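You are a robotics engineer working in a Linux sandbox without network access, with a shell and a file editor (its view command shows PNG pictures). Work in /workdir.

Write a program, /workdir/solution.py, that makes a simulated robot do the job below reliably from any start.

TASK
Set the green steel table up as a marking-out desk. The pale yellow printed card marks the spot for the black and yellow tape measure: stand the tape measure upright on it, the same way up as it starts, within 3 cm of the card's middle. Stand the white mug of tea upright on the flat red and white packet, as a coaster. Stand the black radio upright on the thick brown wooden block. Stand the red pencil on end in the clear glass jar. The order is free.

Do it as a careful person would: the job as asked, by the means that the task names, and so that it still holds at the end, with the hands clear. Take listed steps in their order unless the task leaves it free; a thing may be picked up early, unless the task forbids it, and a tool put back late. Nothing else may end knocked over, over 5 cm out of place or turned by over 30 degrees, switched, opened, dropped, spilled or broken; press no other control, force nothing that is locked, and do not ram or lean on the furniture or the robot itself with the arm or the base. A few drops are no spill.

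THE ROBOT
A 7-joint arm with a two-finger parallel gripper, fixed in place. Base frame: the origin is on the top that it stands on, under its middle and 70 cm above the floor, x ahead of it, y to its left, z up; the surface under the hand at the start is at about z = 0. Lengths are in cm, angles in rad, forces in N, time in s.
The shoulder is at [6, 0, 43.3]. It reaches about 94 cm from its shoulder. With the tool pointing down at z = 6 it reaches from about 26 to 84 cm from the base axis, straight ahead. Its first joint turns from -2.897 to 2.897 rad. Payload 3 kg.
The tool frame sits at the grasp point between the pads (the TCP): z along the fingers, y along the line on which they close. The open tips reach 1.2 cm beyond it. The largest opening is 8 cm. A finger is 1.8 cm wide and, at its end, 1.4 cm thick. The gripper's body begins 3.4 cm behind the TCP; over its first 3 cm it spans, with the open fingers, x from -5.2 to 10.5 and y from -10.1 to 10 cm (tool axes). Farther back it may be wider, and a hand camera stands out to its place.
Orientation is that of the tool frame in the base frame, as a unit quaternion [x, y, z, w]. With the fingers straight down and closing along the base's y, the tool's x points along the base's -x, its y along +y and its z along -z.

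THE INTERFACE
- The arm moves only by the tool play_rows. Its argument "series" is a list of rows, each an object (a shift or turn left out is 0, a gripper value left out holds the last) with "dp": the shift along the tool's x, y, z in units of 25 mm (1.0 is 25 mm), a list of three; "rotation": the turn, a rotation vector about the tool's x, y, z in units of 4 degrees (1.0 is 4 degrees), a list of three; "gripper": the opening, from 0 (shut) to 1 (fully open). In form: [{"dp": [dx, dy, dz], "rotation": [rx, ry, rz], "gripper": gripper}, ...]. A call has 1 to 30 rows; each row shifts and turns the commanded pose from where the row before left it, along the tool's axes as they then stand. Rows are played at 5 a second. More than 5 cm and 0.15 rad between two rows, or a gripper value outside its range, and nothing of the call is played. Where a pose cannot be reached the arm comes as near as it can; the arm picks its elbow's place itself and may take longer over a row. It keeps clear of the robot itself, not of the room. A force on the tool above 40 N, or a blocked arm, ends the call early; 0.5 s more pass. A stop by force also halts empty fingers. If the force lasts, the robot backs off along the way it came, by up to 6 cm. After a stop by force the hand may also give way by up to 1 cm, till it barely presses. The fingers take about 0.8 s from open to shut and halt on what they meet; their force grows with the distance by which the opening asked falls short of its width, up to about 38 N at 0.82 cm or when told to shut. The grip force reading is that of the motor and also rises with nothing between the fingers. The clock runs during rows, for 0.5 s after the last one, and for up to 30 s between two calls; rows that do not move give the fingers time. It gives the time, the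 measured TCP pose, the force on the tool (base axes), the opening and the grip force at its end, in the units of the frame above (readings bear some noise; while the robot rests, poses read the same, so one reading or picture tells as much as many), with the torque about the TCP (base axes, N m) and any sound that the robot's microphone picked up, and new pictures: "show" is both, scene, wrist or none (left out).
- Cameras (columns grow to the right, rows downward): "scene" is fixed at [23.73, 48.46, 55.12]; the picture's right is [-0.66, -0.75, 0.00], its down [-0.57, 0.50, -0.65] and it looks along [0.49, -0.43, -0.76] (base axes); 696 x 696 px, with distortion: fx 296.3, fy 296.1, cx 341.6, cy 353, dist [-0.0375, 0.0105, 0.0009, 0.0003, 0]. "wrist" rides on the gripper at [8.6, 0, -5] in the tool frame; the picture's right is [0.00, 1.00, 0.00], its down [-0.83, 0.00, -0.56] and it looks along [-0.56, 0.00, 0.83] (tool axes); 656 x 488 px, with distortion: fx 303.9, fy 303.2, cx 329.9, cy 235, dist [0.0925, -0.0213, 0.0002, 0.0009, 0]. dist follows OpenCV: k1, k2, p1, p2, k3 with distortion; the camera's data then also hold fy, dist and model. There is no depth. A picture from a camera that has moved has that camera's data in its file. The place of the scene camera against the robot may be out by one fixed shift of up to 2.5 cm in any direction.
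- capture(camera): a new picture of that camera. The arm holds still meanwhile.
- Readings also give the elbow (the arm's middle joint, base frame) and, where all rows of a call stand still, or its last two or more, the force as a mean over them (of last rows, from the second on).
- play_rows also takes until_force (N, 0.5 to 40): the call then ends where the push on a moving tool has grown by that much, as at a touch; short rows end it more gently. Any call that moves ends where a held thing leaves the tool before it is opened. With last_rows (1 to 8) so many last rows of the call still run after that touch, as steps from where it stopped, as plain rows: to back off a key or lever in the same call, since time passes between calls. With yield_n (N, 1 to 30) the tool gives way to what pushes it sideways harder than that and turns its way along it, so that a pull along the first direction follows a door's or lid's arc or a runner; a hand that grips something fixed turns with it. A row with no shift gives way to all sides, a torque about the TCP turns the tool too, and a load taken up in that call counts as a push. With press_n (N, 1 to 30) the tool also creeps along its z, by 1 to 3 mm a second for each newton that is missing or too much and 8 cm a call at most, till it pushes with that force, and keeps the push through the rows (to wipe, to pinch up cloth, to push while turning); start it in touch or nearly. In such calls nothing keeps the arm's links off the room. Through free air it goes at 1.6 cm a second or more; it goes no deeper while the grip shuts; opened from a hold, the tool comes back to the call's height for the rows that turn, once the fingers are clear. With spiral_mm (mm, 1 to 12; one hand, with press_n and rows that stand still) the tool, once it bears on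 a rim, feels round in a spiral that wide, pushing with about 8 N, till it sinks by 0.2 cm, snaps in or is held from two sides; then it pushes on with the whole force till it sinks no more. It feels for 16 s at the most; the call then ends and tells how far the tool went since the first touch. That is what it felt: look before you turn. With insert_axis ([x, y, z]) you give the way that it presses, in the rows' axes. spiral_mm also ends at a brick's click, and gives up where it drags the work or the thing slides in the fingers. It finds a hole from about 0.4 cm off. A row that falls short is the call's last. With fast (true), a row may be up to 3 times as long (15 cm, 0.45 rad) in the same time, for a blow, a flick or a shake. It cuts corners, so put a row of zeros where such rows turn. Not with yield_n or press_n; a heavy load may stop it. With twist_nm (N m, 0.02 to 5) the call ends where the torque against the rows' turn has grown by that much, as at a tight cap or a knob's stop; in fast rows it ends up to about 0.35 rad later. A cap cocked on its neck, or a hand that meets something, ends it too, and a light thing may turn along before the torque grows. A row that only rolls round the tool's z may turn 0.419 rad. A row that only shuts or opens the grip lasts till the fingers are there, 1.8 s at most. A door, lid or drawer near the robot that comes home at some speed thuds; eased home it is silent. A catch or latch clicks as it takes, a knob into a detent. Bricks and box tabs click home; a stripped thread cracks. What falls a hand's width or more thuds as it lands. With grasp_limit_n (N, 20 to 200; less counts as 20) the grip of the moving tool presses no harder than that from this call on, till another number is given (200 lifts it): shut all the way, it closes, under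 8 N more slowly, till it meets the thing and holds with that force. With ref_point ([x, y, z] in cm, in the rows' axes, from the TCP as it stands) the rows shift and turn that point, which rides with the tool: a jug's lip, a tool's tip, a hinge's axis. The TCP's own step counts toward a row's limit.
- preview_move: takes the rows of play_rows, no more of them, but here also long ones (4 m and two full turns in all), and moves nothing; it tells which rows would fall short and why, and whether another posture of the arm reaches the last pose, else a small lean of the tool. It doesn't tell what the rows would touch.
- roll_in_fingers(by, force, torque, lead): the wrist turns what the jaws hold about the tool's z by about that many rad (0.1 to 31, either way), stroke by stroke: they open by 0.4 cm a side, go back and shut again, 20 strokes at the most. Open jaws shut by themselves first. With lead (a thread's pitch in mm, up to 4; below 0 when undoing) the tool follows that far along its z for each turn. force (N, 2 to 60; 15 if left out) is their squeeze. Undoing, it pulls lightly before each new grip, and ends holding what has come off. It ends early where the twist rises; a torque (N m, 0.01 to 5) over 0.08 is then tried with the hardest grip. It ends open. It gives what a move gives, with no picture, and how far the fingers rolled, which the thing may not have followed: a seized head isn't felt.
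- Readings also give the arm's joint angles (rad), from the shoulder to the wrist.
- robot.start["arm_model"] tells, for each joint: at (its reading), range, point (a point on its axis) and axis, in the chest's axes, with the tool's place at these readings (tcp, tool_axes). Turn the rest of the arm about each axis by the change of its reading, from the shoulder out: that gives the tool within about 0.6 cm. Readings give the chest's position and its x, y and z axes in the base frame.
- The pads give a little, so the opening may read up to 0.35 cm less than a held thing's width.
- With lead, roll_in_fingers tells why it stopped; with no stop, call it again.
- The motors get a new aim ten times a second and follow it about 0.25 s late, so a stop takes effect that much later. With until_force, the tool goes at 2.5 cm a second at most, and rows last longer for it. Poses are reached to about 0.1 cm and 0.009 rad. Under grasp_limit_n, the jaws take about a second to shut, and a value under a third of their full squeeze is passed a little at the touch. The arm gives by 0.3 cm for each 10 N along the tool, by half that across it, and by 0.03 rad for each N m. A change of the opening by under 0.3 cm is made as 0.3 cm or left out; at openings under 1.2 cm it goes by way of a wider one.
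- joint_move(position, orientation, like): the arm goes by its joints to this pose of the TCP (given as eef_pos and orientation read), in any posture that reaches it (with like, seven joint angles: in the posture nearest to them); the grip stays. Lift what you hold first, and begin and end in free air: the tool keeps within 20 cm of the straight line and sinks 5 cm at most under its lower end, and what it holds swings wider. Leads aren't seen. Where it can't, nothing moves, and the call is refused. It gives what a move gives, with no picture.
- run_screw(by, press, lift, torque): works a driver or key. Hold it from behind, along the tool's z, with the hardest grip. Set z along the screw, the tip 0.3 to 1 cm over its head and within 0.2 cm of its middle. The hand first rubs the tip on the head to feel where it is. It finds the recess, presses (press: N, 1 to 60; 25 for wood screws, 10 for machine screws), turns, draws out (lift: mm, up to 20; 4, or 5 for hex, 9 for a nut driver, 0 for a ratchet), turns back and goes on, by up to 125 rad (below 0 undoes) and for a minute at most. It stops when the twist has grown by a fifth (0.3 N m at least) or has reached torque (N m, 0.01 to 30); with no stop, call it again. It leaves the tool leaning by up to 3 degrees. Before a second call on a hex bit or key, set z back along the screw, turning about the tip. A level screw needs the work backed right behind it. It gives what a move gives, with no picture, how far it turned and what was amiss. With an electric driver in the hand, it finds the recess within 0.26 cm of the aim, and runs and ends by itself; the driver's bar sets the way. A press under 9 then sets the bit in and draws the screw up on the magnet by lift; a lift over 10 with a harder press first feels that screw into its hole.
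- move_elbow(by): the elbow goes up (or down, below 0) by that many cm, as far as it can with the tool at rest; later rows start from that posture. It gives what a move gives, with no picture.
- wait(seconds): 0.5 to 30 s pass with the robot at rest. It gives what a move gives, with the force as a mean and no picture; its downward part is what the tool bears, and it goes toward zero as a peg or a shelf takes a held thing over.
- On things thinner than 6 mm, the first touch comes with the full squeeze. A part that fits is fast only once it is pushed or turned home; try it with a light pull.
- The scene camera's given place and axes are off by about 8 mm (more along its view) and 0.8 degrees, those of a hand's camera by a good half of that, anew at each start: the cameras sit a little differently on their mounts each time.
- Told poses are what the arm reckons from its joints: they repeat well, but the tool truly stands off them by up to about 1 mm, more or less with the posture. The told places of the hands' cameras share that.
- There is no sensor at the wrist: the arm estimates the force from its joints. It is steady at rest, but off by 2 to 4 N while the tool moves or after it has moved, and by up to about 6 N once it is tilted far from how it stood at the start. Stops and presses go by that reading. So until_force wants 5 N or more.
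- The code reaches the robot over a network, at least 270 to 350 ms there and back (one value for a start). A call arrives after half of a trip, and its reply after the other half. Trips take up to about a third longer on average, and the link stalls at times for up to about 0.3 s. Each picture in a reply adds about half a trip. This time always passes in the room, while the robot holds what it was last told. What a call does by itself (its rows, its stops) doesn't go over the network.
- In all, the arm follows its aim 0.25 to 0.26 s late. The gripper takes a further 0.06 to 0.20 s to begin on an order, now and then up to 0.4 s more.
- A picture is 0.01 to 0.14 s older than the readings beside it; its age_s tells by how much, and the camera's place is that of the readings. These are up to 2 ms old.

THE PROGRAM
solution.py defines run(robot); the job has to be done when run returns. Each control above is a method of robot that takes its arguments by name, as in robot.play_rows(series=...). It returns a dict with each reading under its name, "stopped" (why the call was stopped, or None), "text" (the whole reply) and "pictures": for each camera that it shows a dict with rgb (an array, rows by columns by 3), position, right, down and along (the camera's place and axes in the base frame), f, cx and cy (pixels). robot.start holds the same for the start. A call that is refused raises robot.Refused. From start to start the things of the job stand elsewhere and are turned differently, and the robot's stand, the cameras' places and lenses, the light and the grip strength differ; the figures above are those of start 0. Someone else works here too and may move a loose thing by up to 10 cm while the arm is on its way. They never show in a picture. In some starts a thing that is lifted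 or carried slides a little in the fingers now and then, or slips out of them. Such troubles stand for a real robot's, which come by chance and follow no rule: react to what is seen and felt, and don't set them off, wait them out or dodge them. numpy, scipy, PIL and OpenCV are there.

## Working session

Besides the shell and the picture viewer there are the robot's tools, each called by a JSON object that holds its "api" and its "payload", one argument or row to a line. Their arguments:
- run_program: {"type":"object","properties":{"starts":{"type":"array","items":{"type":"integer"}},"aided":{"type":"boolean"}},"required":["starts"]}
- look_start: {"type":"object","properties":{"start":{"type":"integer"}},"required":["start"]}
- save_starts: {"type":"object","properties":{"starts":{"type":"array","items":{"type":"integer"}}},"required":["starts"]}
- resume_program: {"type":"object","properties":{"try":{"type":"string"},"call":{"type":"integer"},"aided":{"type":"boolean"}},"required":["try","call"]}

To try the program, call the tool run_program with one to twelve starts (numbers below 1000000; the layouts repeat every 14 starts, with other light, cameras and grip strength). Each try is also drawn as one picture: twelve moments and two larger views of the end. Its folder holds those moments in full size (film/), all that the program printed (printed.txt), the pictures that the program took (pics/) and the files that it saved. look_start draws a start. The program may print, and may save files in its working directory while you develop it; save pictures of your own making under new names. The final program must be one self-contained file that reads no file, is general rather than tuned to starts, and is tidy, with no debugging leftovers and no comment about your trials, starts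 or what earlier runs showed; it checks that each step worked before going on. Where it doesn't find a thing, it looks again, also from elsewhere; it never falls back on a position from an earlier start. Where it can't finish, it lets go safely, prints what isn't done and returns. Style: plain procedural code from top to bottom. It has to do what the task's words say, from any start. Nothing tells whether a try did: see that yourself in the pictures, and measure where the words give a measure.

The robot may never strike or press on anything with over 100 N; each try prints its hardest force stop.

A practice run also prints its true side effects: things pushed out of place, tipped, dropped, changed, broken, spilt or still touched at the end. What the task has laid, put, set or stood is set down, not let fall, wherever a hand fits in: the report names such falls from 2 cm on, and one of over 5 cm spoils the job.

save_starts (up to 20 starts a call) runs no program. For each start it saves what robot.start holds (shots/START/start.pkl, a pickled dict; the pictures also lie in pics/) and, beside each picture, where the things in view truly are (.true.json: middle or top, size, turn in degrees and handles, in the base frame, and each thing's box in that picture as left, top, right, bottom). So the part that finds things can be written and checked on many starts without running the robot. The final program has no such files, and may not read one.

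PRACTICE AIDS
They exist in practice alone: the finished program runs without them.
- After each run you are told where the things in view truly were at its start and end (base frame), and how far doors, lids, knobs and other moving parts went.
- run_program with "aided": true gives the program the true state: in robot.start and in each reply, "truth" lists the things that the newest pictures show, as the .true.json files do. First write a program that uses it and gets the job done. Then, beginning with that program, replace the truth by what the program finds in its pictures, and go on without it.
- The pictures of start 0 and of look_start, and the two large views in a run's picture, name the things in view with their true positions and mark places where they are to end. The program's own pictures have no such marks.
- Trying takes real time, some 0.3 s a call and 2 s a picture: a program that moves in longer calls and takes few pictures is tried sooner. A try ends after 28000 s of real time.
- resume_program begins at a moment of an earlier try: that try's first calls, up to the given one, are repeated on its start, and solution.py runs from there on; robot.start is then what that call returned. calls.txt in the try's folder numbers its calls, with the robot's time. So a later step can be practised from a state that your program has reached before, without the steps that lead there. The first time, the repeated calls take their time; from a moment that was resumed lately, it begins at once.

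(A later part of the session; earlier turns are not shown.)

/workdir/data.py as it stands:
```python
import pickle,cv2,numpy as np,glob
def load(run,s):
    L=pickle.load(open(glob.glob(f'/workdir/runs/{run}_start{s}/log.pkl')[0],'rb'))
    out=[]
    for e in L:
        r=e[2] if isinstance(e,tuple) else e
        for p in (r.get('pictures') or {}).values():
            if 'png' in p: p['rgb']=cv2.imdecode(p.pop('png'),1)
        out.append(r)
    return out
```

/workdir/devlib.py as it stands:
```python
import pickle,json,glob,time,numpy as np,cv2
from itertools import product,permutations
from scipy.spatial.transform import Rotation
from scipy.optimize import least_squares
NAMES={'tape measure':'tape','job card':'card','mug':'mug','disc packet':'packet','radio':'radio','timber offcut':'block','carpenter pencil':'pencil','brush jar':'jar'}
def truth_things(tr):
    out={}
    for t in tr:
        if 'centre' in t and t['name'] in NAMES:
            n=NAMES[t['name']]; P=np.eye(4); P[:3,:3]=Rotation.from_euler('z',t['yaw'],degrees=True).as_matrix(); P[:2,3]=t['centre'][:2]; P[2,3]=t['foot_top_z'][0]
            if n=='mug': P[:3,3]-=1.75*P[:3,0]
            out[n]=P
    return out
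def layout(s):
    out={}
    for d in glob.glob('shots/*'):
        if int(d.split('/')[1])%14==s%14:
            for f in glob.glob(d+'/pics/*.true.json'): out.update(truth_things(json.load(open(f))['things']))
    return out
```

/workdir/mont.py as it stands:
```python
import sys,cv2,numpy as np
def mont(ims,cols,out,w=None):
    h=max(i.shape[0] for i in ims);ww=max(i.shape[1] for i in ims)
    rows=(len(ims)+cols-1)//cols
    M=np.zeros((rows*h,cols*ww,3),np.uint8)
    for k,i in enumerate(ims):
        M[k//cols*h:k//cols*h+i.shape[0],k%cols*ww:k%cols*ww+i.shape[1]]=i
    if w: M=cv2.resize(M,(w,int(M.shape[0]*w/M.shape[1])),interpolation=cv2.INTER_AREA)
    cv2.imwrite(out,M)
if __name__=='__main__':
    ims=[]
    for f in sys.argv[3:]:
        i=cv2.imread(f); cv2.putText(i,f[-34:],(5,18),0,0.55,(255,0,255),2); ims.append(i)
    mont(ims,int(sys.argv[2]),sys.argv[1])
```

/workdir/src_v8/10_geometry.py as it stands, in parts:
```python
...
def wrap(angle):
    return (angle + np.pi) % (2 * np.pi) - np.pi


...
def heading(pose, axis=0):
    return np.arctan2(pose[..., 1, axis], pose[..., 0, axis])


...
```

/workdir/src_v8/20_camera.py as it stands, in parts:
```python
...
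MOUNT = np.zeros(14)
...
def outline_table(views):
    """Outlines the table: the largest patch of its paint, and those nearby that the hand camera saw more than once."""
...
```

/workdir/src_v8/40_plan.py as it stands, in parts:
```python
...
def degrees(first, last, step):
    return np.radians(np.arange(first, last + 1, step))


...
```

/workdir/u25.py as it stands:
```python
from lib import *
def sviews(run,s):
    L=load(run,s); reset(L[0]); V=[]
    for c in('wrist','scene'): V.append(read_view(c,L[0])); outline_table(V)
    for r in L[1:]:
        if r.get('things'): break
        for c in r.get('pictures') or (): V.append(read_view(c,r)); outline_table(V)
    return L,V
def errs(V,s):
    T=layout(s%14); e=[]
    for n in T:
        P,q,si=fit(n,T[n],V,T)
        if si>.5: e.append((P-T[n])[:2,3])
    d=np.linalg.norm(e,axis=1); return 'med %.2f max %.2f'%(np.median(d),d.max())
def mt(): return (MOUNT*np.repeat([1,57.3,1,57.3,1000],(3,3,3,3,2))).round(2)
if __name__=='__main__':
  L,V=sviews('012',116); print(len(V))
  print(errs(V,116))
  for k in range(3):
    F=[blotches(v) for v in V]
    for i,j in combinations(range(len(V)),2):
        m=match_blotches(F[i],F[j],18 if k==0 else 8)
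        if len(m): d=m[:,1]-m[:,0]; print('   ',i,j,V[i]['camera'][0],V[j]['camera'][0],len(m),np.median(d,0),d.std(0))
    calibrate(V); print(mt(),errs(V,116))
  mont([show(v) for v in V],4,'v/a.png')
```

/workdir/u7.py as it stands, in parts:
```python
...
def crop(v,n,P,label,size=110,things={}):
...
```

```bash
cd /workdir; python rep.py 043 | cut -c1-900; cat runs/043_start*/printed.txt | head
```

```text
284 : pencil->jar c3.7 dz-0.05 OK | PLAN NONE of 0 PLAN NONE of 0 FAIL | PLAN NONE of 0 mug->None c6.7 {track mug UNSURE q0.47 s0.78 (76.4 -60.9 0.0 y123)} dz-0.02 FAIL | mug->packet c7.4 dz0.24 OK | radio->block c1.6 dz-0.29 OK | tape->card c0.5 dz0.03 OK |
285 : pencil->jar c3.4 dz0.08 OK | radio->block c6.0 dz-0.28 OK | tape->card c0.5 dz0.05 OK | mug->packet c3.6 dz0.16 OK |
286 : pencil->jar c6.2 dz0.00 OK | radio->block c0.7 dz-0.29 OK | mug->packet c6.6 dz0.16 OK | tape->card c0.5 SLID dz-0.09 FAIL | tape->card c0.4 dz0.01 OK |
287 : radio->block c3.3 dz-0.18 OK | pencil->jar c6.4 {LOCATE pencil False} dz0.00 OK | mug->packet c1.8 dz0.26 OK | tape->card c1.2 dz0.04 OK |
288 : pencil->jar c3.8 [#27 play_ 15  t86 [64.9, -31.47, 9.28] F [-0.8, 1.1, -0.4] gap 0.0 stopped in row 9: the held thing left the tool] NOCARRY dz-1.28 LOST pencil LOST pencil FAIL | pencil->jar c4.0 {LOCATE pencil False} dz0.01 OK | mug->packet c2.4 dz0.18 OK | radio->block c1.6 dz-0.24 OK | tape->card c0.5 dz0.05 OK |
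289 : pencil->jar c3.4 dz-0.39 OK | mug->packet c4.5 dz0.08 OK | radio->block c1.8 dz-0.27 OK | tape->card c0.4 dz0.07 OK |
290 : radio->block c1.2 dz-0.24 OK | pencil->jar c5.1 nopick FAIL | pencil->jar c3.8 {LOCATE pencil False} dz0.09 OK | mug->packet c2.5 dz0.20 OK | tape->card c0.7 dz-0.04 OK |
291 : pencil->jar c5.2 {track(side) radio sure q0.48 s0.70 (35.1 3.1 0.0 y156)} dz0.01 OK | mug->packet c2.9 dz0.12 OK | radio->block c4.8 dz-0.35 OK | tape->card c0.4 dz-0.02 OK |
292 : pencil->jar c3.3 {track(side) jar UNSURE q0.21 s1.00 (67.1 -27.7 0.0 y0)} dz-0.20 OK | mug->packet c2.0 dz0.11 OK | radio->block c7.9 SLID dz-5.94 FAIL | radio->block c0.7 dz-0.28 OK | tape->card c0.5 dz0.06 OK |
293 : pencil->jar c3.9 {LOCATE pencil False} dz0.06 OK | mug->packet c5.8 dz0.18 OK | radio->block c2.8 dz0.05 OK | tape->card c0.5 dz-0.02 OK |
294 : pencil->jar c3.5 {track pencil UNSURE q0.00 s0.92 (49.0 18.6 0.0 y153)} nopick FAIL | pencil->jar c3.2 {LOCATE pencil False} dz0.08 OK | mug->packet c1.8 dz0.15 OK | radio->block c3.2 dz-0.41 OK | tape->card c0.8 dz-0.02 OK |
295 : pencil->jar c4.5 [#22 play_ 5  t73 [30.88, -28.58, 3.86] F [-0.5, 1.2, -1.0] gap 0.0 stopped in row 4: the held thing left the tool] NOCARRY dz-6.70 LOST pencil LOST pencil FAIL | pencil->jar c4.4 {LOCATE pencil False} dz0.66 OK | tape->card c0.5 dz-0.03 OK | mug->packet c2.1 dz0.19 OK | radio->block c2.0 dz-0.32 OK |
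```

```bash
cd /workdir; grep -n -v '^   #' runs/043_start284/dev.txt | cut -c1-150 | sed -n 1,45p; for s in 004 ; do grep -l 'PLAN NONE' runs/0[2-4]*/dev.txt | while read f; do echo $f $(grep -c 'PLAN NONE' $f); done; done
```

```text
12:MOUNT 8 [0.25, 0.12, -0.3, -0.47, 0.26, -0.15, -1.07, -0.14, 0.16, -0.26, -0.31, 0.19, -0.3, 0.28]
13:  LOCATE radio True (41.8 12.2 0.0 y6)
14:  LOCATE block True (74.1 -5.1 0.0 y105)
15:  LOCATE packet True (62.6 -38.2 0.0 y4)
16:  LOCATE mug True (76.5 -61.0 0.0 y-42)
17:  LOCATE tape True (54.3 -58.3 0.0 y173)
18:  LOCATE card True (47.7 -40.9 0.0 y89)
19:  LOCATE pencil True (39.2 -19.6 0.0 y80)
20:  LOCATE jar True (57.6 -15.1 0.0 y0)
22:PLAN pencil->jar c3.7 g[4.6 0.  1.5] ax[-0.17  0.   -0.98] lift11 place(57.6 -16.2 10.5 y90)
25:  track pencil sure q1.00 s1.00 (39.2 -19.7 0.0 y80)
28:  track pencil sure q1.00 s1.00 (39.2 -19.7 0.0 y80)
31:  track pencil sure q0.96 s1.00 (39.2 -19.8 0.0 y80)
33:PICK pencil True
37:  track jar sure q0.90 s1.14 (57.5 -14.8 0.0 y0)
43:  track jar sure q0.82 s1.00 (57.5 -14.7 0.0 y0)
47:  LOCATE pencil True (57.9 -14.4 5.8 y27)
48:  track jar sure q1.06 s0.67 (57.5 -14.7 0.0 y0)
49:CARRY pencil->jar True dz -0.05
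55:  LOCATE pencil True (58.2 -15.0 5.9 y162)
56:  track pencil sure q0.00 s0.00 (58.2 -15.0 5.9 y162)
57:JOB pencil try 1 in_place True cpu 47
58:PLAN NONE of 0
59:PLAN NONE of 0
60:JOB mug try 1 in_place False cpu 61
63:  track mug sure q0.97 s2.00 (76.4 -60.9 0.0 y126)
64:PLAN NONE of 0
66:PLAN mug->None c6.7 g[7.5 0.  6.5] ax[-0.64  0.   -0.77] lift0 place(68.0 -50.8 6.5 y-54)
69:  track mug sure q0.96 s1.47 (76.3 -60.9 0.0 y123)
72:  track mug sure q0.94 s0.92 (76.4 -60.9 0.0 y123)
75:  track mug UNSURE q0.47 s0.78 (76.4 -60.9 0.0 y123)
77:PICK mug True
80:CARRY mug->None True dz -0.02
86:  track mug sure q0.87 s2.00 (72.4 -57.0 0.0 y126)
87:JOB mug try 2 in_place False cpu 77
89:PLAN mug->packet c7.4 g[ 2.8 -2.5  8.3] ax[-0.35 -0.35 -0.87] lift5 place(64.1 -34.7 10.8 y154)
92:  track mug sure q0.84 s1.62 (72.4 -56.9 0.0 y126)
95:  track mug sure q0.84 s1.36 (72.5 -56.9 0.0 y126)
98:  track mug sure q0.83 s0.61 (72.5 -56.9 0.0 y126)
100:PICK mug True
104:  track packet sure q0.83 s0.62 (62.6 -38.2 0.0 y3)
115:  track packet sure q0.99 s0.53 (62.7 -38.0 0.0 y3)
119:  track packet sure q0.98 s0.45 (62.7 -38.0 0.0 y3)
120:CARRY mug->packet True dz 0.24
126:  track mug sure q0.88 s2.00 (62.9 -37.7 2.5 y-59)
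runs/026_start172/dev.txt 1
runs/027_start186/dev.txt 1
runs/031_start200/dev.txt 1
runs/033_start226/dev.txt 1
runs/033_start228/dev.txt 1
runs/038_start242/dev.txt 1
runs/040_start270/dev.txt 1
runs/043_start284/dev.txt 3
```

```bash
cd /workdir; cat > u85.py <<'E'
from lib import *
import re
bad=[];n=0
for f in sorted(glob.glob('runs/0[2-4]*_start*/dev.txt')):
    s=int(re.search(r'start(\d+)',f)[1]); t=open(f).read()
    m=re.search(r'LOCATE mug True \((\S+) (\S+) \S+ y(\S+)\)',t)
    if not m or 'MOUNT' not in t: continue
    T=layout(s%14)['mug']; e=abs(np.degrees(wrap(np.radians(float(m[3]))-heading(T)))); n+=1
    if e>10: bad.append((f[5:17],s%14,round(e)))
print(n,bad)
E
python u85.py; cat > u86.py <<'E'
from u25 import *
from u7 import crop
run,s=sys.argv[1],int(sys.argv[2])
L,V=sviews(run,s); M,T0,_=pickle.load(open(f'runs/{run}_start{s}/state.pkl','rb')); MOUNT[:]=M; outline_table(V)
T=layout(s%14); o=[]
for v in V:
    c=crop(v,'mug',T['mug'],v['camera'],140)
    if c is not None: o.append(c)
mont(o,5,'v/a.png')
E
OMP_NUM_THREADS=1 python u86.py 043 284
```

```text
143 [('043_start284', 4, 166)]
```

View /workdir/v/a.png

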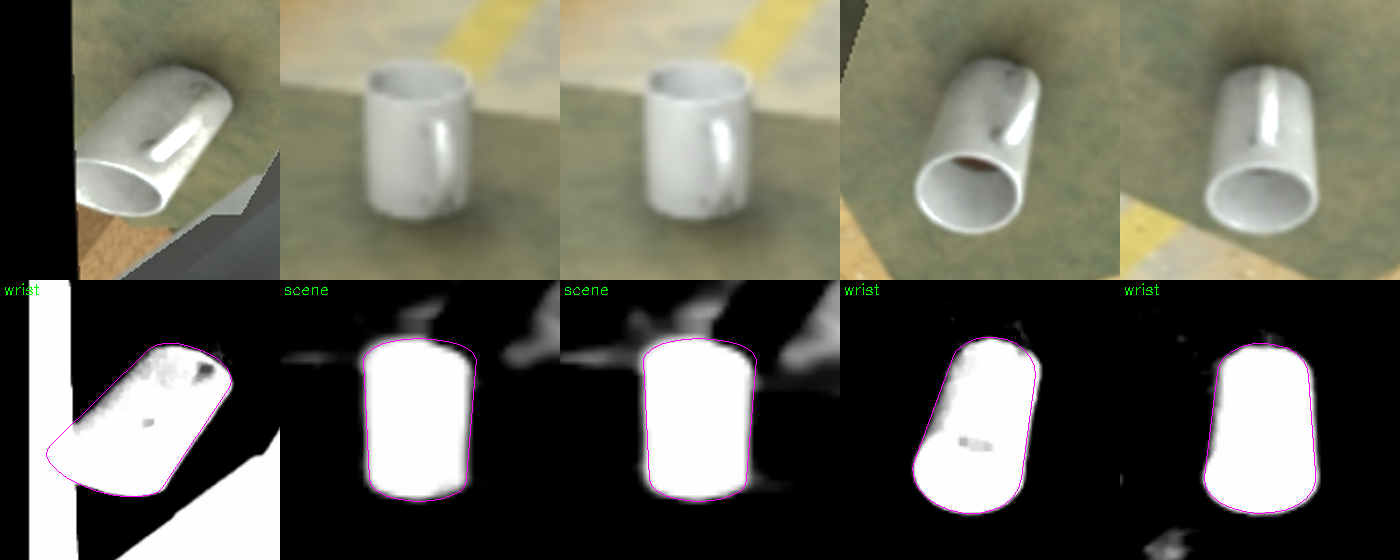

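{"api": "run_program", "payload": {
  "starts": [296,297,298,299,300,301,302,303,304,305,306,307]
}}

```text
start 296: the program ran to its end; ended at 499 s after 166 calls; force stops 0; side effects: none; picture: runs/044_start296/film.png
truly, at the start (base frame, cm): tape measure middle [90.4, -3.7, 3.3], turned 45.0 degrees; job card middle [74.0, 11.5, 0.0], turned -9.0 degrees; mug middle [86.6, 2.8, 4.8], turned -139.0 degrees; disc packet middle [79.8, 30.5, 1.3], turned 150.0 degrees; radio middle [25.2, 28.0, 9.6], turned 123.0 degrees; timber offcut middle [48.1, 60.2, 3.0], turned 96.0 degrees; carpenter pencil middle [62.7, 34.3, 0.4], turned 88.0 degrees; long timber middle [39.5, -31.2, 1.3], turned 46.0 degrees; long timber middle [28.2, -19.9, 1.3], turned 46.0 degrees; long timber middle [16.9, -8.6, 1.3], turned 46.0 degrees
truly, at the end (base frame, cm): tape measure middle [74.1, 11.6, 3.4], turned 103.0 degrees; job card middle [74.0, 11.5, 0.0], turned -9.0 degrees; mug middle [78.5, 29.2, 7.2], turned -122.0 degrees; disc packet middle [79.8, 30.5, 1.2], turned 150.0 degrees; radio middle [47.8, 60.3, 15.6], turned 96.0 degrees; timber offcut middle [48.1, 60.2, 3.0], turned 96.0 degrees; carpenter pencil middle [64.6, 46.1, 5.9], turned 126.0 degrees; brush jar top [64.7, 45.9, 0.4], turned -133.0 degrees; brush jar middle [64.7, 45.9, 4.5], turned -133.0 degrees; radio volume knob middle [52.3, 66.0, 11.6], turned to 0.0 degrees (shut 0.0, open 270.0)
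truly, parts that move: radio volume knob turns from 0 (shut) to 270 (open) degrees: 0 at the start, 0 to 0 on the way, 0 at the end; radio tuning knob turns from 0 (shut) to 270 (open) degrees: 0 at the start, 0 to 0 on the way, 0 at the end

start 297: the program ran to its end; ended at 437 s after 155 calls; force stops 0; side effects: none; picture: runs/044_start297/film.png
truly, at the start (base frame, cm): tape measure middle [84.1, -10.9, 3.3], turned 45.0 degrees; job card middle [67.3, 8.3, 0.0], turned 53.0 degrees; mug middle [86.2, 9.4, 4.8], turned -49.0 degrees; disc packet middle [72.3, 30.9, 1.3], turned -155.0 degrees; radio middle [22.7, 23.7, 9.6], turned -98.0 degrees; timber offcut middle [39.5, 57.8, 3.0], turned -14.0 degrees; carpenter pencil middle [55.2, 17.5, 0.4], turned 92.0 degrees; brush jar top [55.6, 35.3, 0.4], turned -29.0 degrees; long timber middle [23.9, -24.2, 1.3], turned 46.0 degrees
truly, at the end (base frame, cm): tape measure middle [67.3, 8.4, 3.4], turned 53.0 degrees; job card middle [67.3, 8.3, 0.0], turned 53.0 degrees; mug middle [73.6, 29.8, 7.2], turned -32.0 degrees; disc packet middle [72.4, 30.9, 1.2], turned -155.0 degrees; radio middle [40.0, 58.3, 15.6], turned -15.0 degrees; timber offcut middle [39.5, 57.8, 3.0], turned -14.0 degrees; carpenter pencil middle [55.5, 35.4, 5.9], turned 136.0 degrees; brush jar top [55.6, 35.4, 0.4], turned -29.0 degrees; radio tuning knob middle [48.1, 50.7, 11.6], turned to 0.0 degrees (shut 0.0, open 270.0); radio volume knob middle [43.6, 52.0, 11.6], turned to 0.0 degrees (shut 0.0, open 270.0); brush jar middle [55.6, 35.4, 4.5], turned -29.0 degrees
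truly, parts that move: radio volume knob turns from 0 (shut) to 270 (open) degrees: 0 at the start, 0 to 0 on the way, 0 at the end; radio tuning knob turns from 0 (shut) to 270 (open) degrees: 0 at the start, 0 to 0 on the way, 0 at the end

start 298: the program ran to its end; ended at 499 s after 166 calls; force stops 0; side effects: none; picture: runs/044_start298/film.png
truly, at the start (base frame, cm): tape measure middle [54.4, -58.4, 3.3], turned 0.0 degrees; job card middle [47.7, -41.0, 0.0], turned -91.0 degrees; mug middle [75.3, -59.6, 4.8], turned 124.0 degrees; disc packet middle [62.5, -38.2, 1.3], turned -86.0 degrees; radio middle [41.9, 12.1, 9.6], turned -174.0 degrees; timber offcut middle [74.1, -5.2, 3.0], turned 105.0 degrees; carpenter pencil middle [39.2, -19.7, 0.4], turned 80.0 degrees; brush jar top [57.6, -15.2, 0.4], turned 83.0 degrees; brush jar middle [57.6, -15.2, 4.5], turned 83.0 degrees
truly, at the end (base frame, cm): tape measure middle [47.8, -41.0, 3.4], turned -1.0 degrees; job card middle [47.7, -41.0, 0.0], turned -91.0 degrees; mug middle [61.8, -36.3, 7.2], turned 107.0 degrees; disc packet middle [62.5, -38.2, 1.2], turned -86.0 degrees; radio middle [73.9, -5.3, 15.6], turned 106.0 degrees; timber offcut middle [74.1, -5.2, 3.0], turned 105.0 degrees; carpenter pencil middle [57.6, -15.2, 5.9], turned -117.0 degrees; brush jar top [57.6, -15.2, 0.4], turned 83.0 degrees; brush jar middle [57.6, -15.2, 4.5], turned 83.0 degrees
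truly, parts that move: radio volume knob turns from 0 (shut) to 270 (open) degrees: 0 at the start, 0 to 0 on the way, 0 at the end; radio tuning knob turns from 0 (shut) to 270 (open) degrees: 159.9 at the start, 159.9 to 159.9 on the way, 159.9 at the end
Not done: the mug is not seen standing in its place at the packet.

start 299: the program ran to its end; ended at 337 s after 124 calls; force stops 0; side effects: none; picture: runs/044_start299/film.png
truly, at the start (base frame, cm): tape measure middle [47.2, 16.6, 3.3], turned 0.0 degrees; job card middle [27.0, 30.7, 0.0], turned 92.0 degrees; mug middle [31.8, 10.3, 4.8], turned 14.0 degrees; disc packet middle [43.8, 37.6, 1.3], turned -118.0 degrees; radio middle [15.0, 75.9, 9.6], turned 0.0 degrees; timber offcut middle [47.0, 74.7, 3.0], turned 0.0 degrees; carpenter pencil middle [25.6, 43.9, 0.4], turned 165.0 degrees; brush jar top [38.5, 54.9, 0.4], turned 178.0 degrees; radio volume knob middle [20.2, 70.8, 5.6], turned to 0.0 degrees (shut 0.0, open 270.0); radio tuning knob middle [24.9, 70.8, 5.6], turned to 0.0 degrees (shut 0.0, open 270.0); brush jar middle [38.5, 54.9, 4.5], turned 178.0 degrees
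truly, at the end (base frame, cm): tape measure middle [27.1, 30.7, 3.4], turned 31.0 degrees; job card middle [27.0, 30.7, 0.0], turned 92.0 degrees; mug middle [45.6, 38.3, 7.2], turned 14.0 degrees; disc packet middle [43.8, 37.6, 1.2], turned -118.0 degrees; radio middle [47.2, 73.8, 15.6], turned 0.0 degrees; timber offcut middle [47.0, 74.7, 3.0], turned 0.0 degrees; carpenter pencil middle [38.2, 55.0, 5.9], turned 171.0 degrees; brush jar top [38.5, 54.9, 0.4], turned 178.0 degrees; radio volume knob middle [52.4, 68.6, 11.6], turned to 0.0 degrees (shut 0.0, open 270.0); brush jar middle [38.5, 54.9, 4.5], turned 178.0 degrees; radio tuning knob middle [57.1, 68.6, 11.6], turned to 0.0 degrees (shut 0.0, open 270.0)
truly, parts that move: radio volume knob turns from 0 (shut) to 270 (open) degrees: 0 at the start, 0 to 0 on the way, 0 at the end; radio tuning knob turns from 0 (shut) to 270 (open) degrees: 0 at the start, 0 to 0 on the way, 0 at the end

start 300: the program ran to its end; ended at 346 s after 131 calls; force stops 1, the hardest at 40 N; side effects: none; picture: runs/044_start300/film.png
truly, at the start (base frame, cm): tape measure middle [76.3, -8.0, 3.3], turned 45.0 degrees; job card middle [72.9, 15.9, 0.0], turned 43.0 degrees; mug middle [90.6, 11.7, 4.8], turned 172.0 degrees; disc packet middle [81.4, 31.9, 1.3], turned 45.0 degrees; radio middle [30.1, 32.9, 9.6], turned -41.0 degrees; timber offcut middle [42.7, 55.9, 3.0], turned -19.0 degrees; carpenter pencil middle [63.1, 25.7, 0.4], turned 168.0 degrees; brush jar top [61.3, 39.2, 0.4], turned -66.0 degrees; radio volume knob middle [30.7, 25.6, 5.6], turned to 0.0 degrees (shut 0.0, open 270.0); radio tuning knob middle [34.2, 22.5, 5.6], turned to 0.0 degrees (shut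 0.0, open 270.0)
truly, at the end (base frame, cm): tape measure middle [72.9, 15.9, 3.4], turned 58.0 degrees; job card middle [72.9, 15.9, 0.0], turned 43.0 degrees; mug middle [79.4, 31.5, 7.2], turned -161.0 degrees; disc packet middle [81.4, 31.9, 1.2], turned 45.0 degrees; radio middle [42.9, 56.3, 15.6], turned -20.0 degrees; timber offcut middle [42.7, 55.9, 3.0], turned -19.0 degrees; carpenter pencil middle [61.5, 38.9, 5.9], turned 122.0 degrees; brush jar top [61.3, 39.2, 0.4], turned -66.0 degrees; radio tuning knob middle [50.5, 48.2, 11.6], turned to 0.0 degrees (shut 0.0, open 270.0); radio volume knob middle [46.1, 49.7, 11.6], turned to 0.0 degrees (shut 0.0, open 270.0); brush jar middle [61.3, 39.2, 4.5], turned -66.0 degrees
truly, parts that move: radio volume knob turns from 0 (shut) to 270 (open) degrees: 0 at the start, 0 to 0 on the way, 0 at the end; radio tuning knob turns from 0 (shut) to 270 (open) degrees: 0 at the start, 0 to 0 on the way, 0 at the end

start 301: the program ran to its end; ended at 361 s after 135 calls; force stops 0; side effects: none; picture: runs/044_start301/film.png
truly, at the start (base frame, cm): tape measure middle [15.0, -26.5, 3.3], turned -45.0 degrees; job card middle [61.1, -15.1, 0.0], turned 168.0 degrees; mug middle [33.6, -37.8, 4.8], turned 117.0 degrees; disc packet middle [45.1, -24.2, 1.3], turned 77.0 degrees; radio middle [60.0, 32.4, 9.6], turned 129.0 degrees; timber offcut middle [88.2, 7.7, 3.0], turned -45.0 degrees; carpenter pencil middle [53.6, 15.7, 0.4], turned -101.0 degrees; brush jar top [62.6, 9.4, 0.4], turned -108.0 degrees; brush jar middle [62.6, 9.4, 4.5], turned -108.0 degrees
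truly, at the end (base frame, cm): tape measure middle [60.9, -15.1, 3.4], turned -12.0 degrees; job card middle [61.1, -15.1, 0.0], turned 168.0 degrees; mug middle [43.9, -23.4, 7.2], turned 135.0 degrees; disc packet middle [45.1, -24.2, 1.2], turned 77.0 degrees; radio middle [88.6, 6.3, 15.6], turned 132.0 degrees; timber offcut middle [88.2, 7.7, 3.0], turned -45.0 degrees; carpenter pencil middle [62.4, 8.9, 5.9], turned 57.0 degrees; brush jar top [62.7, 9.4, 0.4], turned -108.0 degrees; brush jar middle [62.7, 9.4, 4.5], turned -108.0 degrees

start 302: the program ran to its end; ended at 391 s after 136 calls; force stops 1, the hardest at 40 N; side effects: none; picture: runs/044_start302/film.png
truly, at the start (base frame, cm): tape measure middle [43.5, -46.8, 3.3], turned 0.0 degrees; job card middle [46.4, -33.1, 0.0], turned 154.0 degrees; mug middle [44.4, -57.1, 4.8], turned -3.0 degrees; disc packet middle [66.6, -54.9, 1.3], turned -130.0 degrees; radio middle [40.0, 7.6, 9.6], turned -41.0 degrees; timber offcut middle [69.6, 7.0, 3.0], turned 112.0 degrees; carpenter pencil middle [62.3, -35.7, 0.4], turned 45.0 degrees; brush jar top [56.2, -18.1, 0.4], turned -65.0 degrees
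truly, at the end (base frame, cm): tape measure middle [46.4, -33.1, 3.4], turned 4.0 degrees; job card middle [46.4, -33.1, 0.0], turned 154.0 degrees; mug middle [67.9, -54.4, 7.2], turned 20.0 degrees; disc packet middle [66.6, -54.9, 1.2], turned -130.0 degrees; radio middle [70.4, 7.4, 15.6], turned -68.0 degrees; timber offcut middle [69.6, 7.0, 3.0], turned 112.0 degrees; carpenter pencil middle [51.2, -16.6, 0.4], turned -150.0 degrees; brush jar top [56.2, -18.8, 0.4], turned -136.0 degrees; radio tuning knob middle [69.3, -3.7, 11.6], turned to 0.0 degrees (shut 0.0, open 270.0); brush jar middle [56.2, -18.8, 4.5], turned -136.0 degrees; radio volume knob middle [67.6, 0.7, 11.6], turned to 0.0 degrees (shut 0.0, open 270.0)
truly, parts that move: radio tuning knob turns from 0 (shut) to 270 (open) degrees: 0 at the start, 0 to 0 on the way, 0 at the end; radio volume knob turns from 0 (shut) to 270 (open) degrees: 0 at the start, 0 to 0 on the way, 0 at the end

start 303: the program ran to its end; ended at 331 s after 118 calls; force stops 0; side effects: none; picture: runs/044_start303/film.png
truly, at the start (base frame, cm): tape measure middle [47.5, -58.7, 3.3], turned 0.0 degrees; job card middle [48.0, -51.8, 0.0], turned 0.0 degrees; mug middle [62.2, -63.9, 4.8], turned -144.0 degrees; disc packet middle [73.2, -48.3, 1.3], turned -47.0 degrees; radio middle [40.6, 1.4, 9.6], turned -79.0 degrees; timber offcut middle [69.5, -15.7, 3.0], turned -74.0 degrees; carpenter pencil middle [46.5, -42.2, 0.4], turned 173.0 degrees; brush jar top [51.6, -25.2, 0.4], turned 55.0 degrees; radio tuning knob middle [37.5, -9.3, 5.6], turned to 0.0 degrees (shut 0.0, open 270.0); brush jar middle [51.6, -25.2, 4.5], turned 55.0 degrees; radio volume knob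 middle [36.6, -4.7, 5.6], turned to 0.0 degrees (shut 0.0, open 270.0)
truly, at the end (base frame, cm): tape measure middle [48.1, -51.9, 3.4], turned 0.0 degrees; job card middle [48.0, -51.8, 0.0], turned 0.0 degrees; mug middle [72.1, -49.3, 7.2], turned -135.0 degrees; disc packet middle [73.2, -48.3, 1.2], turned -47.0 degrees; radio middle [70.1, -15.4, 15.6], turned -74.0 degrees; timber offcut middle [69.5, -15.7, 3.0], turned -74.0 degrees; carpenter pencil middle [51.7, -24.9, 5.9], turned 69.0 degrees; brush jar top [51.6, -25.2, 0.4], turned 55.0 degrees; radio volume knob middle [66.6, -21.8, 11.6], turned to 0.0 degrees (shut 0.0, open 270.0); radio tuning knob middle [67.9, -26.3, 11.6], turned to 0.0 degrees (shut 0.0, open 270.0); brush jar middle [51.6, -25.2, 4.5], turned 55.0 degrees
truly, parts that move: radio tuning knob turns from 0 (shut) to 270 (open) degrees: 0 at the start, 0 to 0 on the way, 0 at the end; radio volume knob turns from 0 (shut) to 270 (open) degrees: 0 at the start, 0 to 0 on the way, 0 at the end

start 304: the program ran to its end; ended at 320 s after 122 calls; force stops 0; side effects: none; picture: runs/044_start304/film.png
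truly, at the start (base frame, cm): tape measure middle [48.1, -31.5, 3.3], turned 0.0 degrees; job card middle [52.7, -60.4, 0.0], turned -66.0 degrees; mug middle [70.7, -49.1, 4.8], turned -144.0 degrees; disc packet middle [70.4, -31.1, 1.3], turned -129.0 degrees; radio middle [43.5, 0.2, 9.6], turned -15.0 degrees; timber offcut middle [77.5, 0.0, 3.0], turned 0.0 degrees; carpenter pencil middle [51.7, -21.5, 0.4], turned 73.0 degrees; brush jar top [66.7, -14.3, 0.4], turned -28.0 degrees; radio volume knob middle [47.2, -6.1, 5.6], turned to 0.0 degrees (shut 0.0, open 270.0); radio tuning knob middle [51.8, -7.3, 5.6], turned to 0.0 degrees (shut 0.0, open 270.0); brush jar middle [66.7, -14.3, 4.5], turned -28.0 degrees
truly, at the end (base frame, cm): tape measure middle [52.7, -60.4, 3.4], turned -21.0 degrees; job card middle [52.7, -60.4, 0.0], turned -66.0 degrees; mug middle [69.1, -32.4, 7.2], turned -128.0 degrees; disc packet middle [70.4, -31.1, 1.2], turned -129.0 degrees; radio middle [77.6, 0.5, 15.6], turned -1.0 degrees; timber offcut middle [77.5, 0.0, 3.0], turned 0.0 degrees; carpenter pencil middle [66.9, -14.2, 5.9], turned 65.0 degrees; brush jar top [66.7, -14.3, 0.4], turned -28.0 degrees; radio volume knob middle [82.7, -4.7, 11.6], turned to 0.0 degrees (shut 0.0, open 270.0); brush jar middle [66.7, -14.3, 4.5], turned -28.0 degrees; radio tuning knob middle [87.3, -4.8, 11.6], turned to 0.0 degrees (shut 0.0, open 270.0)
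truly, parts that move: radio volume knob turns from 0 (shut) to 270 (open) degrees: 0 at the start, 0 to 0 on the way, 0 at the end; radio tuning knob turns from 0 (shut) to 270 (open) degrees: 0 at the start, 0 to 0 on the way, 0 at the end

start 305: the program ran to its end; ended at 319 s after 113 calls; force stops 0; side effects: none; picture: runs/044_start305/film.png
truly, at the start (base frame, cm): tape measure middle [42.3, -42.5, 3.3], turned 0.0 degrees; job card middle [45.0, -37.0, 0.0], turned 0.0 degrees; mug middle [65.7, -54.1, 4.8], turned 86.0 degrees; disc packet middle [62.6, -26.3, 1.3], turned 117.0 degrees; radio middle [35.4, 4.0, 9.6], turned 157.0 degrees; timber offcut middle [63.7, 12.7, 3.0], turned 81.0 degrees; carpenter pencil middle [50.6, -19.0, 0.4], turned -59.0 degrees; brush jar top [39.0, -23.0, 0.4], turned -125.0 degrees; brush jar middle [39.0, -23.0, 4.5], turned -125.0 degrees
truly, at the end (base frame, cm): tape measure middle [45.0, -36.9, 3.4], turned 0.0 degrees; job card middle [45.0, -37.0, 0.0], turned 0.0 degrees; mug middle [59.2, -29.1, 7.2], turned 104.0 degrees; disc packet middle [59.8, -31.0, 1.2], turned 119.0 degrees; radio middle [63.1, 13.7, 15.6], turned 80.0 degrees; timber offcut middle [63.7, 12.7, 3.0], turned 81.0 degrees; carpenter pencil middle [39.1, -23.0, 5.9], turned 10.0 degrees; brush jar top [39.0, -23.0, 0.4], turned -125.0 degrees; brush jar middle [39.0, -23.0, 4.5], turned -125.0 degrees
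truly, parts that move: radio volume knob turns from 0 (shut) to 270 (open) degrees: 0 at the start, 0 to 0 on the way, 0 at the end; radio tuning knob turns from 0 (shut) to 270 (open) degrees: 0 at the start, 0 to 0 on the way, 0 at the end

start 306: the program ran to its end; ended at 408 s after 156 calls; force stops 0; side effects: none; picture: runs/044_start306/film.png
truly, at the start (base frame, cm): tape measure middle [21.9, -62.7, 3.3], turned 0.0 degrees; job card middle [25.3, -38.1, 0.0], turned 64.0 degrees; mug middle [44.3, -63.2, 4.8], turned -38.0 degrees; disc packet middle [44.6, -45.4, 1.3], turned 41.0 degrees; radio middle [29.0, 9.3, 9.6], turned -178.0 degrees; timber offcut middle [67.0, 12.7, 3.0], turned -38.0 degrees; carpenter pencil middle [46.2, -15.7, 0.4], turned 177.0 degrees; brush jar top [67.1, -27.8, 0.4], turned 115.0 degrees
truly, at the end (base frame, cm): tape measure middle [25.3, -38.1, 3.4], turned 4.0 degrees; job card middle [25.3, -38.1, 0.0], turned 64.0 degrees; mug middle [46.1, -45.9, 7.2], turned -17.0 degrees; disc packet middle [44.6, -45.4, 1.2], turned 41.0 degrees; radio middle [66.8, 12.6, 15.6], turned 142.0 degrees; timber offcut middle [67.0, 12.7, 3.0], turned -38.0 degrees; carpenter pencil middle [67.1, -27.7, 5.9], turned -52.0 degrees; brush jar top [67.1, -27.8, 0.4], turned 115.0 degrees; brush jar middle [67.1, -27.8, 4.5], turned 115.0 degrees
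truly, parts that move: radio volume knob turns from 0 (shut) to 270 (open) degrees: 0 at the start, 0 to 0 on the way, 0 at the end; radio tuning knob turns from 0 (shut) to 270 (open) degrees: 0 at the start, 0 to 0 on the way, 0 at the end

start 307: the program ran to its end; ended at 363 s after 140 calls; force stops 0; side effects: none; picture: runs/044_start307/film.png
truly, at the start (base frame, cm): tape measure middle [41.8, -64.8, 3.3], turned 0.0 degrees; job card middle [43.3, -54.8, 0.0], turned -62.0 degrees; mug middle [62.9, -62.5, 4.8], turned 155.0 degrees; disc packet middle [64.0, -43.1, 1.3], turned 23.0 degrees; radio middle [35.3, -6.3, 9.6], turned -4.0 degrees; timber offcut middle [71.7, 4.8, 3.0], turned 170.0 degrees; carpenter pencil middle [69.4, -29.8, 0.4], turned 34.0 degrees; brush jar top [47.4, -20.6, 0.4], turned 114.0 degrees; radio tuning knob middle [44.8, -12.1, 5.6], turned to 0.0 degrees (shut 0.0, open 270.0); radio volume knob middle [40.1, -11.8, 5.6], turned to 0.0 degrees (shut 0.0, open 270.0); brush jar middle [47.4, -20.6, 4.5], turned 114.0 degrees
truly, at the end (base frame, cm): tape measure middle [43.4, -54.7, 3.4], turned -1.0 degrees; job card middle [43.3, -54.7, 0.0], turned -62.0 degrees; mug middle [61.9, -43.6, 7.2], turned 175.0 degrees; disc packet middle [64.0, -43.1, 1.2], turned 23.0 degrees; radio middle [71.0, 5.5, 15.6], turned -12.0 degrees; timber offcut middle [71.7, 4.8, 3.0], turned 170.0 degrees; carpenter pencil middle [47.4, -20.7, 5.9], turned -164.0 degrees; brush jar top [47.4, -20.6, 0.4], turned 114.0 degrees; brush jar middle [47.4, -20.6, 4.5], turned 114.0 degrees
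truly, parts that move: radio tuning knob turns from 0 (shut) to 270 (open) degrees: 0 at the start, 0 to 0 on the way, 0 at the end; radio volume knob turns from 0 (shut) to 270 (open) degrees: 0 at the start, 0 to 0 on the way, 0 at the end
```

```bash
cd /workdir; python rep.py 044 | cut -c1-900; cat runs/044_start*/printed.txt | head
```

```text
296 : pencil->jar c4.5 nopick FAIL | pencil->jar c3.7 [#35 play_ 21  t135 [65.13, 34.09, 6.89] F [0.5, 0.7, -2.1] gap 0.0 stopped in row 10: the held thing left the tool] NOCARRY dz-3.67 LOST pencil LOST pencil FAIL | pencil->jar c3.9 dz0.09 OK | mug->packet c3.4 dz0.41 OK | radio->block c1.8 dz-0.32 OK | tape->card c6.9 [#132 play_ 7  t419 [89.67, -3.99, 5.03] F [0.6, 0.8, 1.2] gap 6.19 out of reach, approached as far as the arm can: row 6 (row 6: the arm is stretched; short by 0.5 cm and 0.017 rad)] nopick FAIL | tape->card c6.5 dz0.08 OK |
297 : pencil->jar c3.6 nopick FAIL | pencil->jar c3.8 dz0.12 OK | mug->packet c1.8 dz0.22 OK | radio->block c4.5 dz-0.33 OK | tape->card c0.8 SLID dz-0.08 FAIL | tape->card c0.4 dz-0.02 OK |
298 : pencil->jar c3.7 [#25 play_ 15  t80 [42.13, -15.71, 14.43] F [-1.0, -1.0, 1.6] gap 0.0 stopped in row 15: the held thing left the tool] NOCARRY dz3.96 LOST pencil LOST pencil FAIL | pencil->jar c3.7 dz-0.10 OK | PLAN NONE of 0 mug->None c7.0 dz-0.02 FAIL | mug->packet c7.7 SLID dz-2.50 FAIL | mug->packet c2.0 dz0.21 OK | radio->block c1.6 {track(side) mug UNSURE q0.47 s1.00 (62.3 -38.0 2.5 y108)} {track(side) mug UNSURE q0.52 s1.67 (62.3 -38.0 2.5 y108)} dz-0.27 OK | tape->card c0.5 dz-0.01 OK | {track(side) mug UNSURE q0.50 s1.47 (62.3 -38.0 2.5 y108)}
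299 : pencil->jar c3.4 {LOCATE pencil False} dz0.15 OK | radio->block c5.9 dz-0.49 OK | tape->card c0.5 dz0.01 OK | mug->packet c3.6 dz0.06 OK |
300 : pencil->jar c6.2 dz0.07 OK | mug->packet c6.9 dz0.14 OK | radio->block c0.7 dz-0.21 [#91 play_ 3  t260 [42.75, 55.88, 23.02] F [0.7, 2.2, 4.3] gap 1.34 stopped in row 1: the force on the tool passed its limit at 40 N (the readings are from after the stop) stops so far: 1, th] OK | tape->card c0.4 dz0.01 OK |
301 : radio->block c3.3 dz0.32 OK | pencil->jar c6.4 {LOCATE pencil False} dz0.01 OK | mug->packet c1.8 dz0.08 OK | tape->card c1.2 dz-0.00 OK |
302 : pencil->jar c3.8 [#21 play_ 4  t72 [65.57, -32.32, 3.04] F [-0.4, 0.5, 0.3] gap 0.0 stopped in row 4: the held thing left the tool] NOCARRY dz-7.52 LOST pencil LOST pencil FAIL | pencil->jar c3.8 {LOCATE pencil False} dz-0.85 OK | radio->block c1.6 dz-0.24 [#68 play_ 3  t237 [69.65, 7.14, 22.75] F [0.4, -1.1, 0.9] gap 2.06 stopped in row 1: the force on the tool passed its limit at 40 N (the readings are from after the stop) stops so far: 1, th] OK | mug->packet c2.5 dz0.84 OK | tape->card c0.5 dz0.02 OK |
303 : pencil->jar c3.4 dz-0.17 OK | radio->block c1.8 dz-0.28 OK | mug->packet c4.4 dz0.10 OK | tape->card c0.4 dz0.00 OK |
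304 : radio->block c1.2 dz-0.31 OK | pencil->jar c5.2 dz-0.13 OK | mug->packet c2.4 dz0.04 OK | tape->card c0.7 dz-0.02 OK |
305 : pencil->jar c5.3 {track(side) radio sure q0.56 s0.81 (34.9 3.7 0.0 y149)} {track(side) packet sure q0.00 s0.80 (59.9 -30.9 0.0 y29)} NOCARRY dz10.69 ANEW jar len0 {track(side) radio sure q0.66 s0.66 (35.5 5.0 0.0 y159)} dz-0.26 OK | mug->packet c2.4 {track(side) radio sure q0.57 s0.84 (35.1 4.7 0.0 y155)} dz0.13 OK | radio->block c4.7 dz-0.33 OK | tape->card c0.4 dz-0.02 OK |
306 : pencil->jar c3.3 dz-0.14 OK | mug->packet c2.0 dz0.19 OK | radio->block c7.2 SLID dz-5.98 FAIL | radio->block c0.7 dz-0.22 OK | tape->card c0.5 dz-0.06 OK |
307 : pencil->jar c3.8 {LOCATE pencil False} dz-0.13 OK | radio->block c2.8 dz0.43 OK | mug->packet c5.8 dz0.45 OK | tape->card c0.5 SLID dz0.01 FAIL | tape->card c0.4 dz0.07 OK |
Not done: the mug is not seen standing in its place at the packet.
```

```bash
cd /workdir; sed -n 20,200p runs/044_start302/dev.txt | cut -c1-200 | awk '/PLAN radio/{exit} {print}'; grep -n 'pencil\|jar' runs/044_start302/dev.txt | tail -8 | cut -c1-150
```

```text
  LOCATE jar True (56.3 -18.0 0.0 y0)
   #12 joint 0  t54 [65.38, -28.78, 39.95] F [0.2, 0.8, -1.2] gap 8.0 q [-0.4, 0.4, -0.0, 1.5, -0.2, 1.3, -1.1]
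PLAN pencil->jar c3.8 g[4.7 0.  1.6] ax[-0.26  0.   -0.97] lift11 place(56.3 -19.1 10.6 y-90)
   #14 play_ 13  t58 [66.49, -31.49, 10.51] F [0.8, 0.2, -0.1] gap 2.86 q [-0.4, 0.9, -0.1, 1.5, -0.3, 0.8, -1.0]
   #15 play_ 1 both t59 [66.48, -31.49, 10.5] F [0.9, 0.1, 0.0] gap 2.86 q [-0.4, 0.9, -0.1, 1.5, -0.3, 0.8, -1.0]
  track pencil sure q1.00 s1.53 (62.3 -35.7 0.0 y46)
   #16 play_ 8  t62 [65.95, -31.94, 5.76] F [0.2, -0.5, 0.3] gap 2.86 q [-0.4, 1.0, -0.1, 1.5, -0.3, 0.8, -1.0]
   #17 play_ 1 both t64 [65.94, -31.94, 5.74] F [0.2, -0.5, 0.4] gap 2.86 q [-0.4, 1.0, -0.1, 1.5, -0.3, 0.8, -1.0]
  track pencil sure q1.00 s1.22 (62.3 -35.6 0.0 y45)
   #18 play_ 7  t67 [65.57, -32.33, 1.56] F [-0.3, -0.6, -0.4] gap 2.86 q [-0.4, 1.1, -0.1, 1.4, -0.3, 0.7, -1.0]
   #19 play_ 1 both t68 [65.58, -32.32, 1.59] F [-0.3, -0.5, -0.4] gap 2.86 q [-0.4, 1.1, -0.1, 1.4, -0.3, 0.7, -1.0]
  track pencil sure q0.99 s1.00 (62.3 -35.7 0.0 y45)
   #20 play_ 3  t70 [65.58, -32.32, 1.58] F [-0.3, -0.5, -0.3] gap 1.21 q [-0.4, 1.1, -0.1, 1.4, -0.3, 0.7, -1.0]
PICK pencil True
   #21 play_ 4  t72 [65.57, -32.32, 3.04] F [-0.4, 0.5, 0.3] gap 0.0 q [-0.4, 1.1, -0.1, 1.4, -0.3, 0.7, -1.0] stopped in row 4: the held thing left the tool
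CARRY pencil->jar False dz -7.52
LOST pencil
LOST pencil
   #22 play_ 19  t76 [65.28, -28.98, 40.01] F [0.6, 0.8, -1.4] gap 0.0 q [-0.4, 0.4, -0.0, 1.6, -0.2, 1.3, -1.1]
   #23 joint 0  t78 [59.23, -35.49, 40.04] F [0.8, 0.8, 0.9] gap 0.0 q [-0.5, 0.4, -0.0, 1.5, -0.1, 1.4, -0.5]
   #24 play_ 1 both t79 [59.26, -35.47, 40.01] F [0.7, 0.9, 0.7] gap 0.0 q [-0.5, 0.4, -0.0, 1.5, -0.1, 1.4, -0.5]
  track pencil sure q1.00 s2.00 (62.3 -35.6 0.0 y46)
JOB pencil try 1 in_place False cpu 53
   #25 joint 0  t112 [65.43, -28.61, 39.94] F [-0.3, -0.9, -0.7] gap 0.0 q [-0.4, 0.4, -0.0, 1.6, -0.3, 1.3, -1.1]
PLAN pencil->jar c3.8 g[4.7 0.  1.6] ax[-0.26  0.   -0.97] lift11 place(56.3 -19.1 10.6 y-90)
   #27 play_ 13  t115 [66.35, -31.42, 10.52] F [0.1, 0.1, 0.6] gap 2.9 q [-0.4, 0.9, -0.0, 1.5, -0.3, 0.8, -1.0]
   #28 play_ 1 both t116 [66.34, -31.41, 10.5] F [0.1, 0.1, 0.6] gap 2.9 q [-0.4, 0.9, -0.0, 1.5, -0.3, 0.8, -1.0]
  track pencil sure q1.00 s1.53 (62.3 -35.6 0.0 y46)
   #29 play_ 8  t120 [65.93, -31.77, 5.66] F [0.3, 1.2, -0.1] gap 2.9 q [-0.4, 1.0, -0.1, 1.5, -0.3, 0.8, -1.0]
   #30 play_ 1 both t121 [65.95, -31.77, 5.69] F [0.3, 1.2, -0.1] gap 2.9 q [-0.4, 1.0, -0.1, 1.5, -0.3, 0.8, -1.0]
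  track pencil sure q1.00 s1.22 (62.3 -35.6 0.0 y46)
   #31 play_ 7  t124 [65.54, -32.19, 1.51] F [-0.2, 0.2, 0.4] gap 2.9 q [-0.4, 1.1, -0.1, 1.4, -0.3, 0.7, -1.0]
   #32 play_ 1 both t125 [65.54, -32.19, 1.5] F [-0.3, 0.3, 0.3] gap 2.9 q [-0.4, 1.1, -0.1, 1.4, -0.3, 0.7, -1.0]
  track pencil sure q0.99 s0.98 (62.3 -35.6 0.0 y46)
   #33 play_ 3  t127 [65.54, -32.19, 1.5] F [-0.2, 0.2, 0.4] gap 1.21 q [-0.4, 1.1, -0.1, 1.4, -0.3, 0.7, -1.0]
PICK pencil True
   #34 play_ 4  t129 [65.48, -32.19, 2.99] F [-0.8, 0.8, -0.7] gap 1.21 q [-0.4, 1.1, -0.1, 1.4, -0.3, 0.7, -1.0]
   #35 play_ 4  t131 [65.03, -31.31, 4.01] F [-0.6, 0.1, -0.3] gap 1.21 q [-0.5, 1.0, 0.0, 1.5, -0.3, 0.6, -1.1]
   #36 play_ 1 both t132 [65.02, -31.3, 3.98] F [-0.6, 0.1, -0.3] gap 1.21 q [-0.5, 1.0, 0.0, 1.5, -0.3, 0.6, -1.1]
  track jar sure q1.19 s0.91 (56.2 -18.2 0.0 y0)
   #37 play_ 6  t134 [65.03, -31.26, 3.22] F [0.8, 0.3, 1.0] gap 1.21 q [-0.5, 1.0, 0.0, 1.5, -0.3, 0.6, -1.1]
   #38 play_ 15  t138 [65.01, -31.3, 13.49] F [-0.8, 0.9, -1.4] gap 1.21 q [-0.5, 0.8, 0.0, 1.7, -0.3, 0.7, -1.1]
   #39 play_ 20  t143 [60.9, -24.88, 19.5] F [1.2, -1.4, 0.2] gap 1.18 q [-1.1, 0.7, 0.6, 1.9, 0.2, 0.8, -2.0]
   #40 play_ 20  t148 [56.34, -19.17, 21.14] F [2.3, -1.9, 0.5] gap 1.18 q [-1.3, 1.0, 0.8, 1.7, 0.4, 1.5, -2.3]
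   #41 play_ 1 both t149 [56.33, -19.17, 21.15] F [2.3, -1.9, 0.5] gap 1.18 q [-1.3, 1.0, 0.8, 1.7, 0.4, 1.5, -2.3]
  track jar sure q0.00 s0.00 (56.2 -18.2 0.0 y0)
   #42 play_ 12  t154 [56.12, -19.34, 13.02] F [2.0, -1.7, 2.7] gap 1.19 q [-1.3, 1.2, 0.7, 1.6, 0.3, 1.4, -2.4]
   #43 play_ 30  t160 [56.18, -19.38, 9.71] F [1.7, -0.4, 2.4] gap 1.19 q [-1.2, 1.3, 0.7, 1.5, 0.3, 1.4, -2.4] stopped in row 25: the force on the tool changed by as much as was asked
   #44 play_ 1 both t161 [56.18, -19.39, 9.71] F [1.7, -0.2, 1.8] gap 1.19 q [-1.2, 1.3, 0.7, 1.5, 0.3, 1.4, -2.4]
  LOCATE pencil False 
  track jar sure q0.00 s0.00 (56.2 -18.2 0.0 y0)
CARRY pencil->jar True dz -0.85
   #45 play_ 3  t163 [56.19, -19.39, 9.73] F [2.5, -0.5, 2.1] gap 2.87 q [-1.2, 1.3, 0.7, 1.5, 0.3, 1.4, -2.4]
   #46 play_ 7  t166 [56.17, -21.91, 13.03] F [0.8, -0.3, 0.3] gap 2.89 q [-1.2, 1.2, 0.7, 1.5, 0.3, 1.5, -2.4]
   #47 play_ 18  t171 [56.07, -31.7, 39.95] F [1.9, -0.1, 0.7] gap 2.89 q [-1.4, 0.9, 0.8, 1.3, 0.4, 1.9, -2.1]
   #48 joint 0  t173 [55.17, -20.6, 40.04] F [0.1, 0.2, -1.0] gap 2.89 q [-0.4, -0.0, 0.1, 2.2, -0.2, 1.0, -1.4]
   #49 play_ 1 both t174 [55.17, -20.63, 40.01] F [0.1, 0.2, -1.0] gap 2.89 q [-0.4, -0.0, 0.1, 2.2, -0.2, 1.0, -1.4]
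  LOCATE pencil True (53.3 -17.6 5.6 y-117)
  track pencil sure q0.00 s0.00 (53.3 -17.6 5.6 y-117)
JOB pencil try 2 in_place True cpu 101
   #50 joint 0  t199 [46.99, 9.18, 39.95] F [-0.7, -0.4, 0.8] gap 2.89 q [0.2, -0.3, -0.0, 2.5, -0.0, 1.0, -2.2]
69:  LOCATE pencil False 
70:  track jar sure q0.00 s0.00 (56.2 -18.2 0.0 y0)
71:CARRY pencil->jar True dz -0.85
77:  LOCATE pencil True (53.3 -17.6 5.6 y-117)
78:  track pencil sure q0.00 s0.00 (53.3 -17.6 5.6 y-117)
79:JOB pencil try 2 in_place True cpu 101
198:  LOCATE pencil True (53.3 -17.6 5.6 y-117)
199:  track jar sure q1.11 s1.70 (56.2 -18.2 0.0 y0)
```

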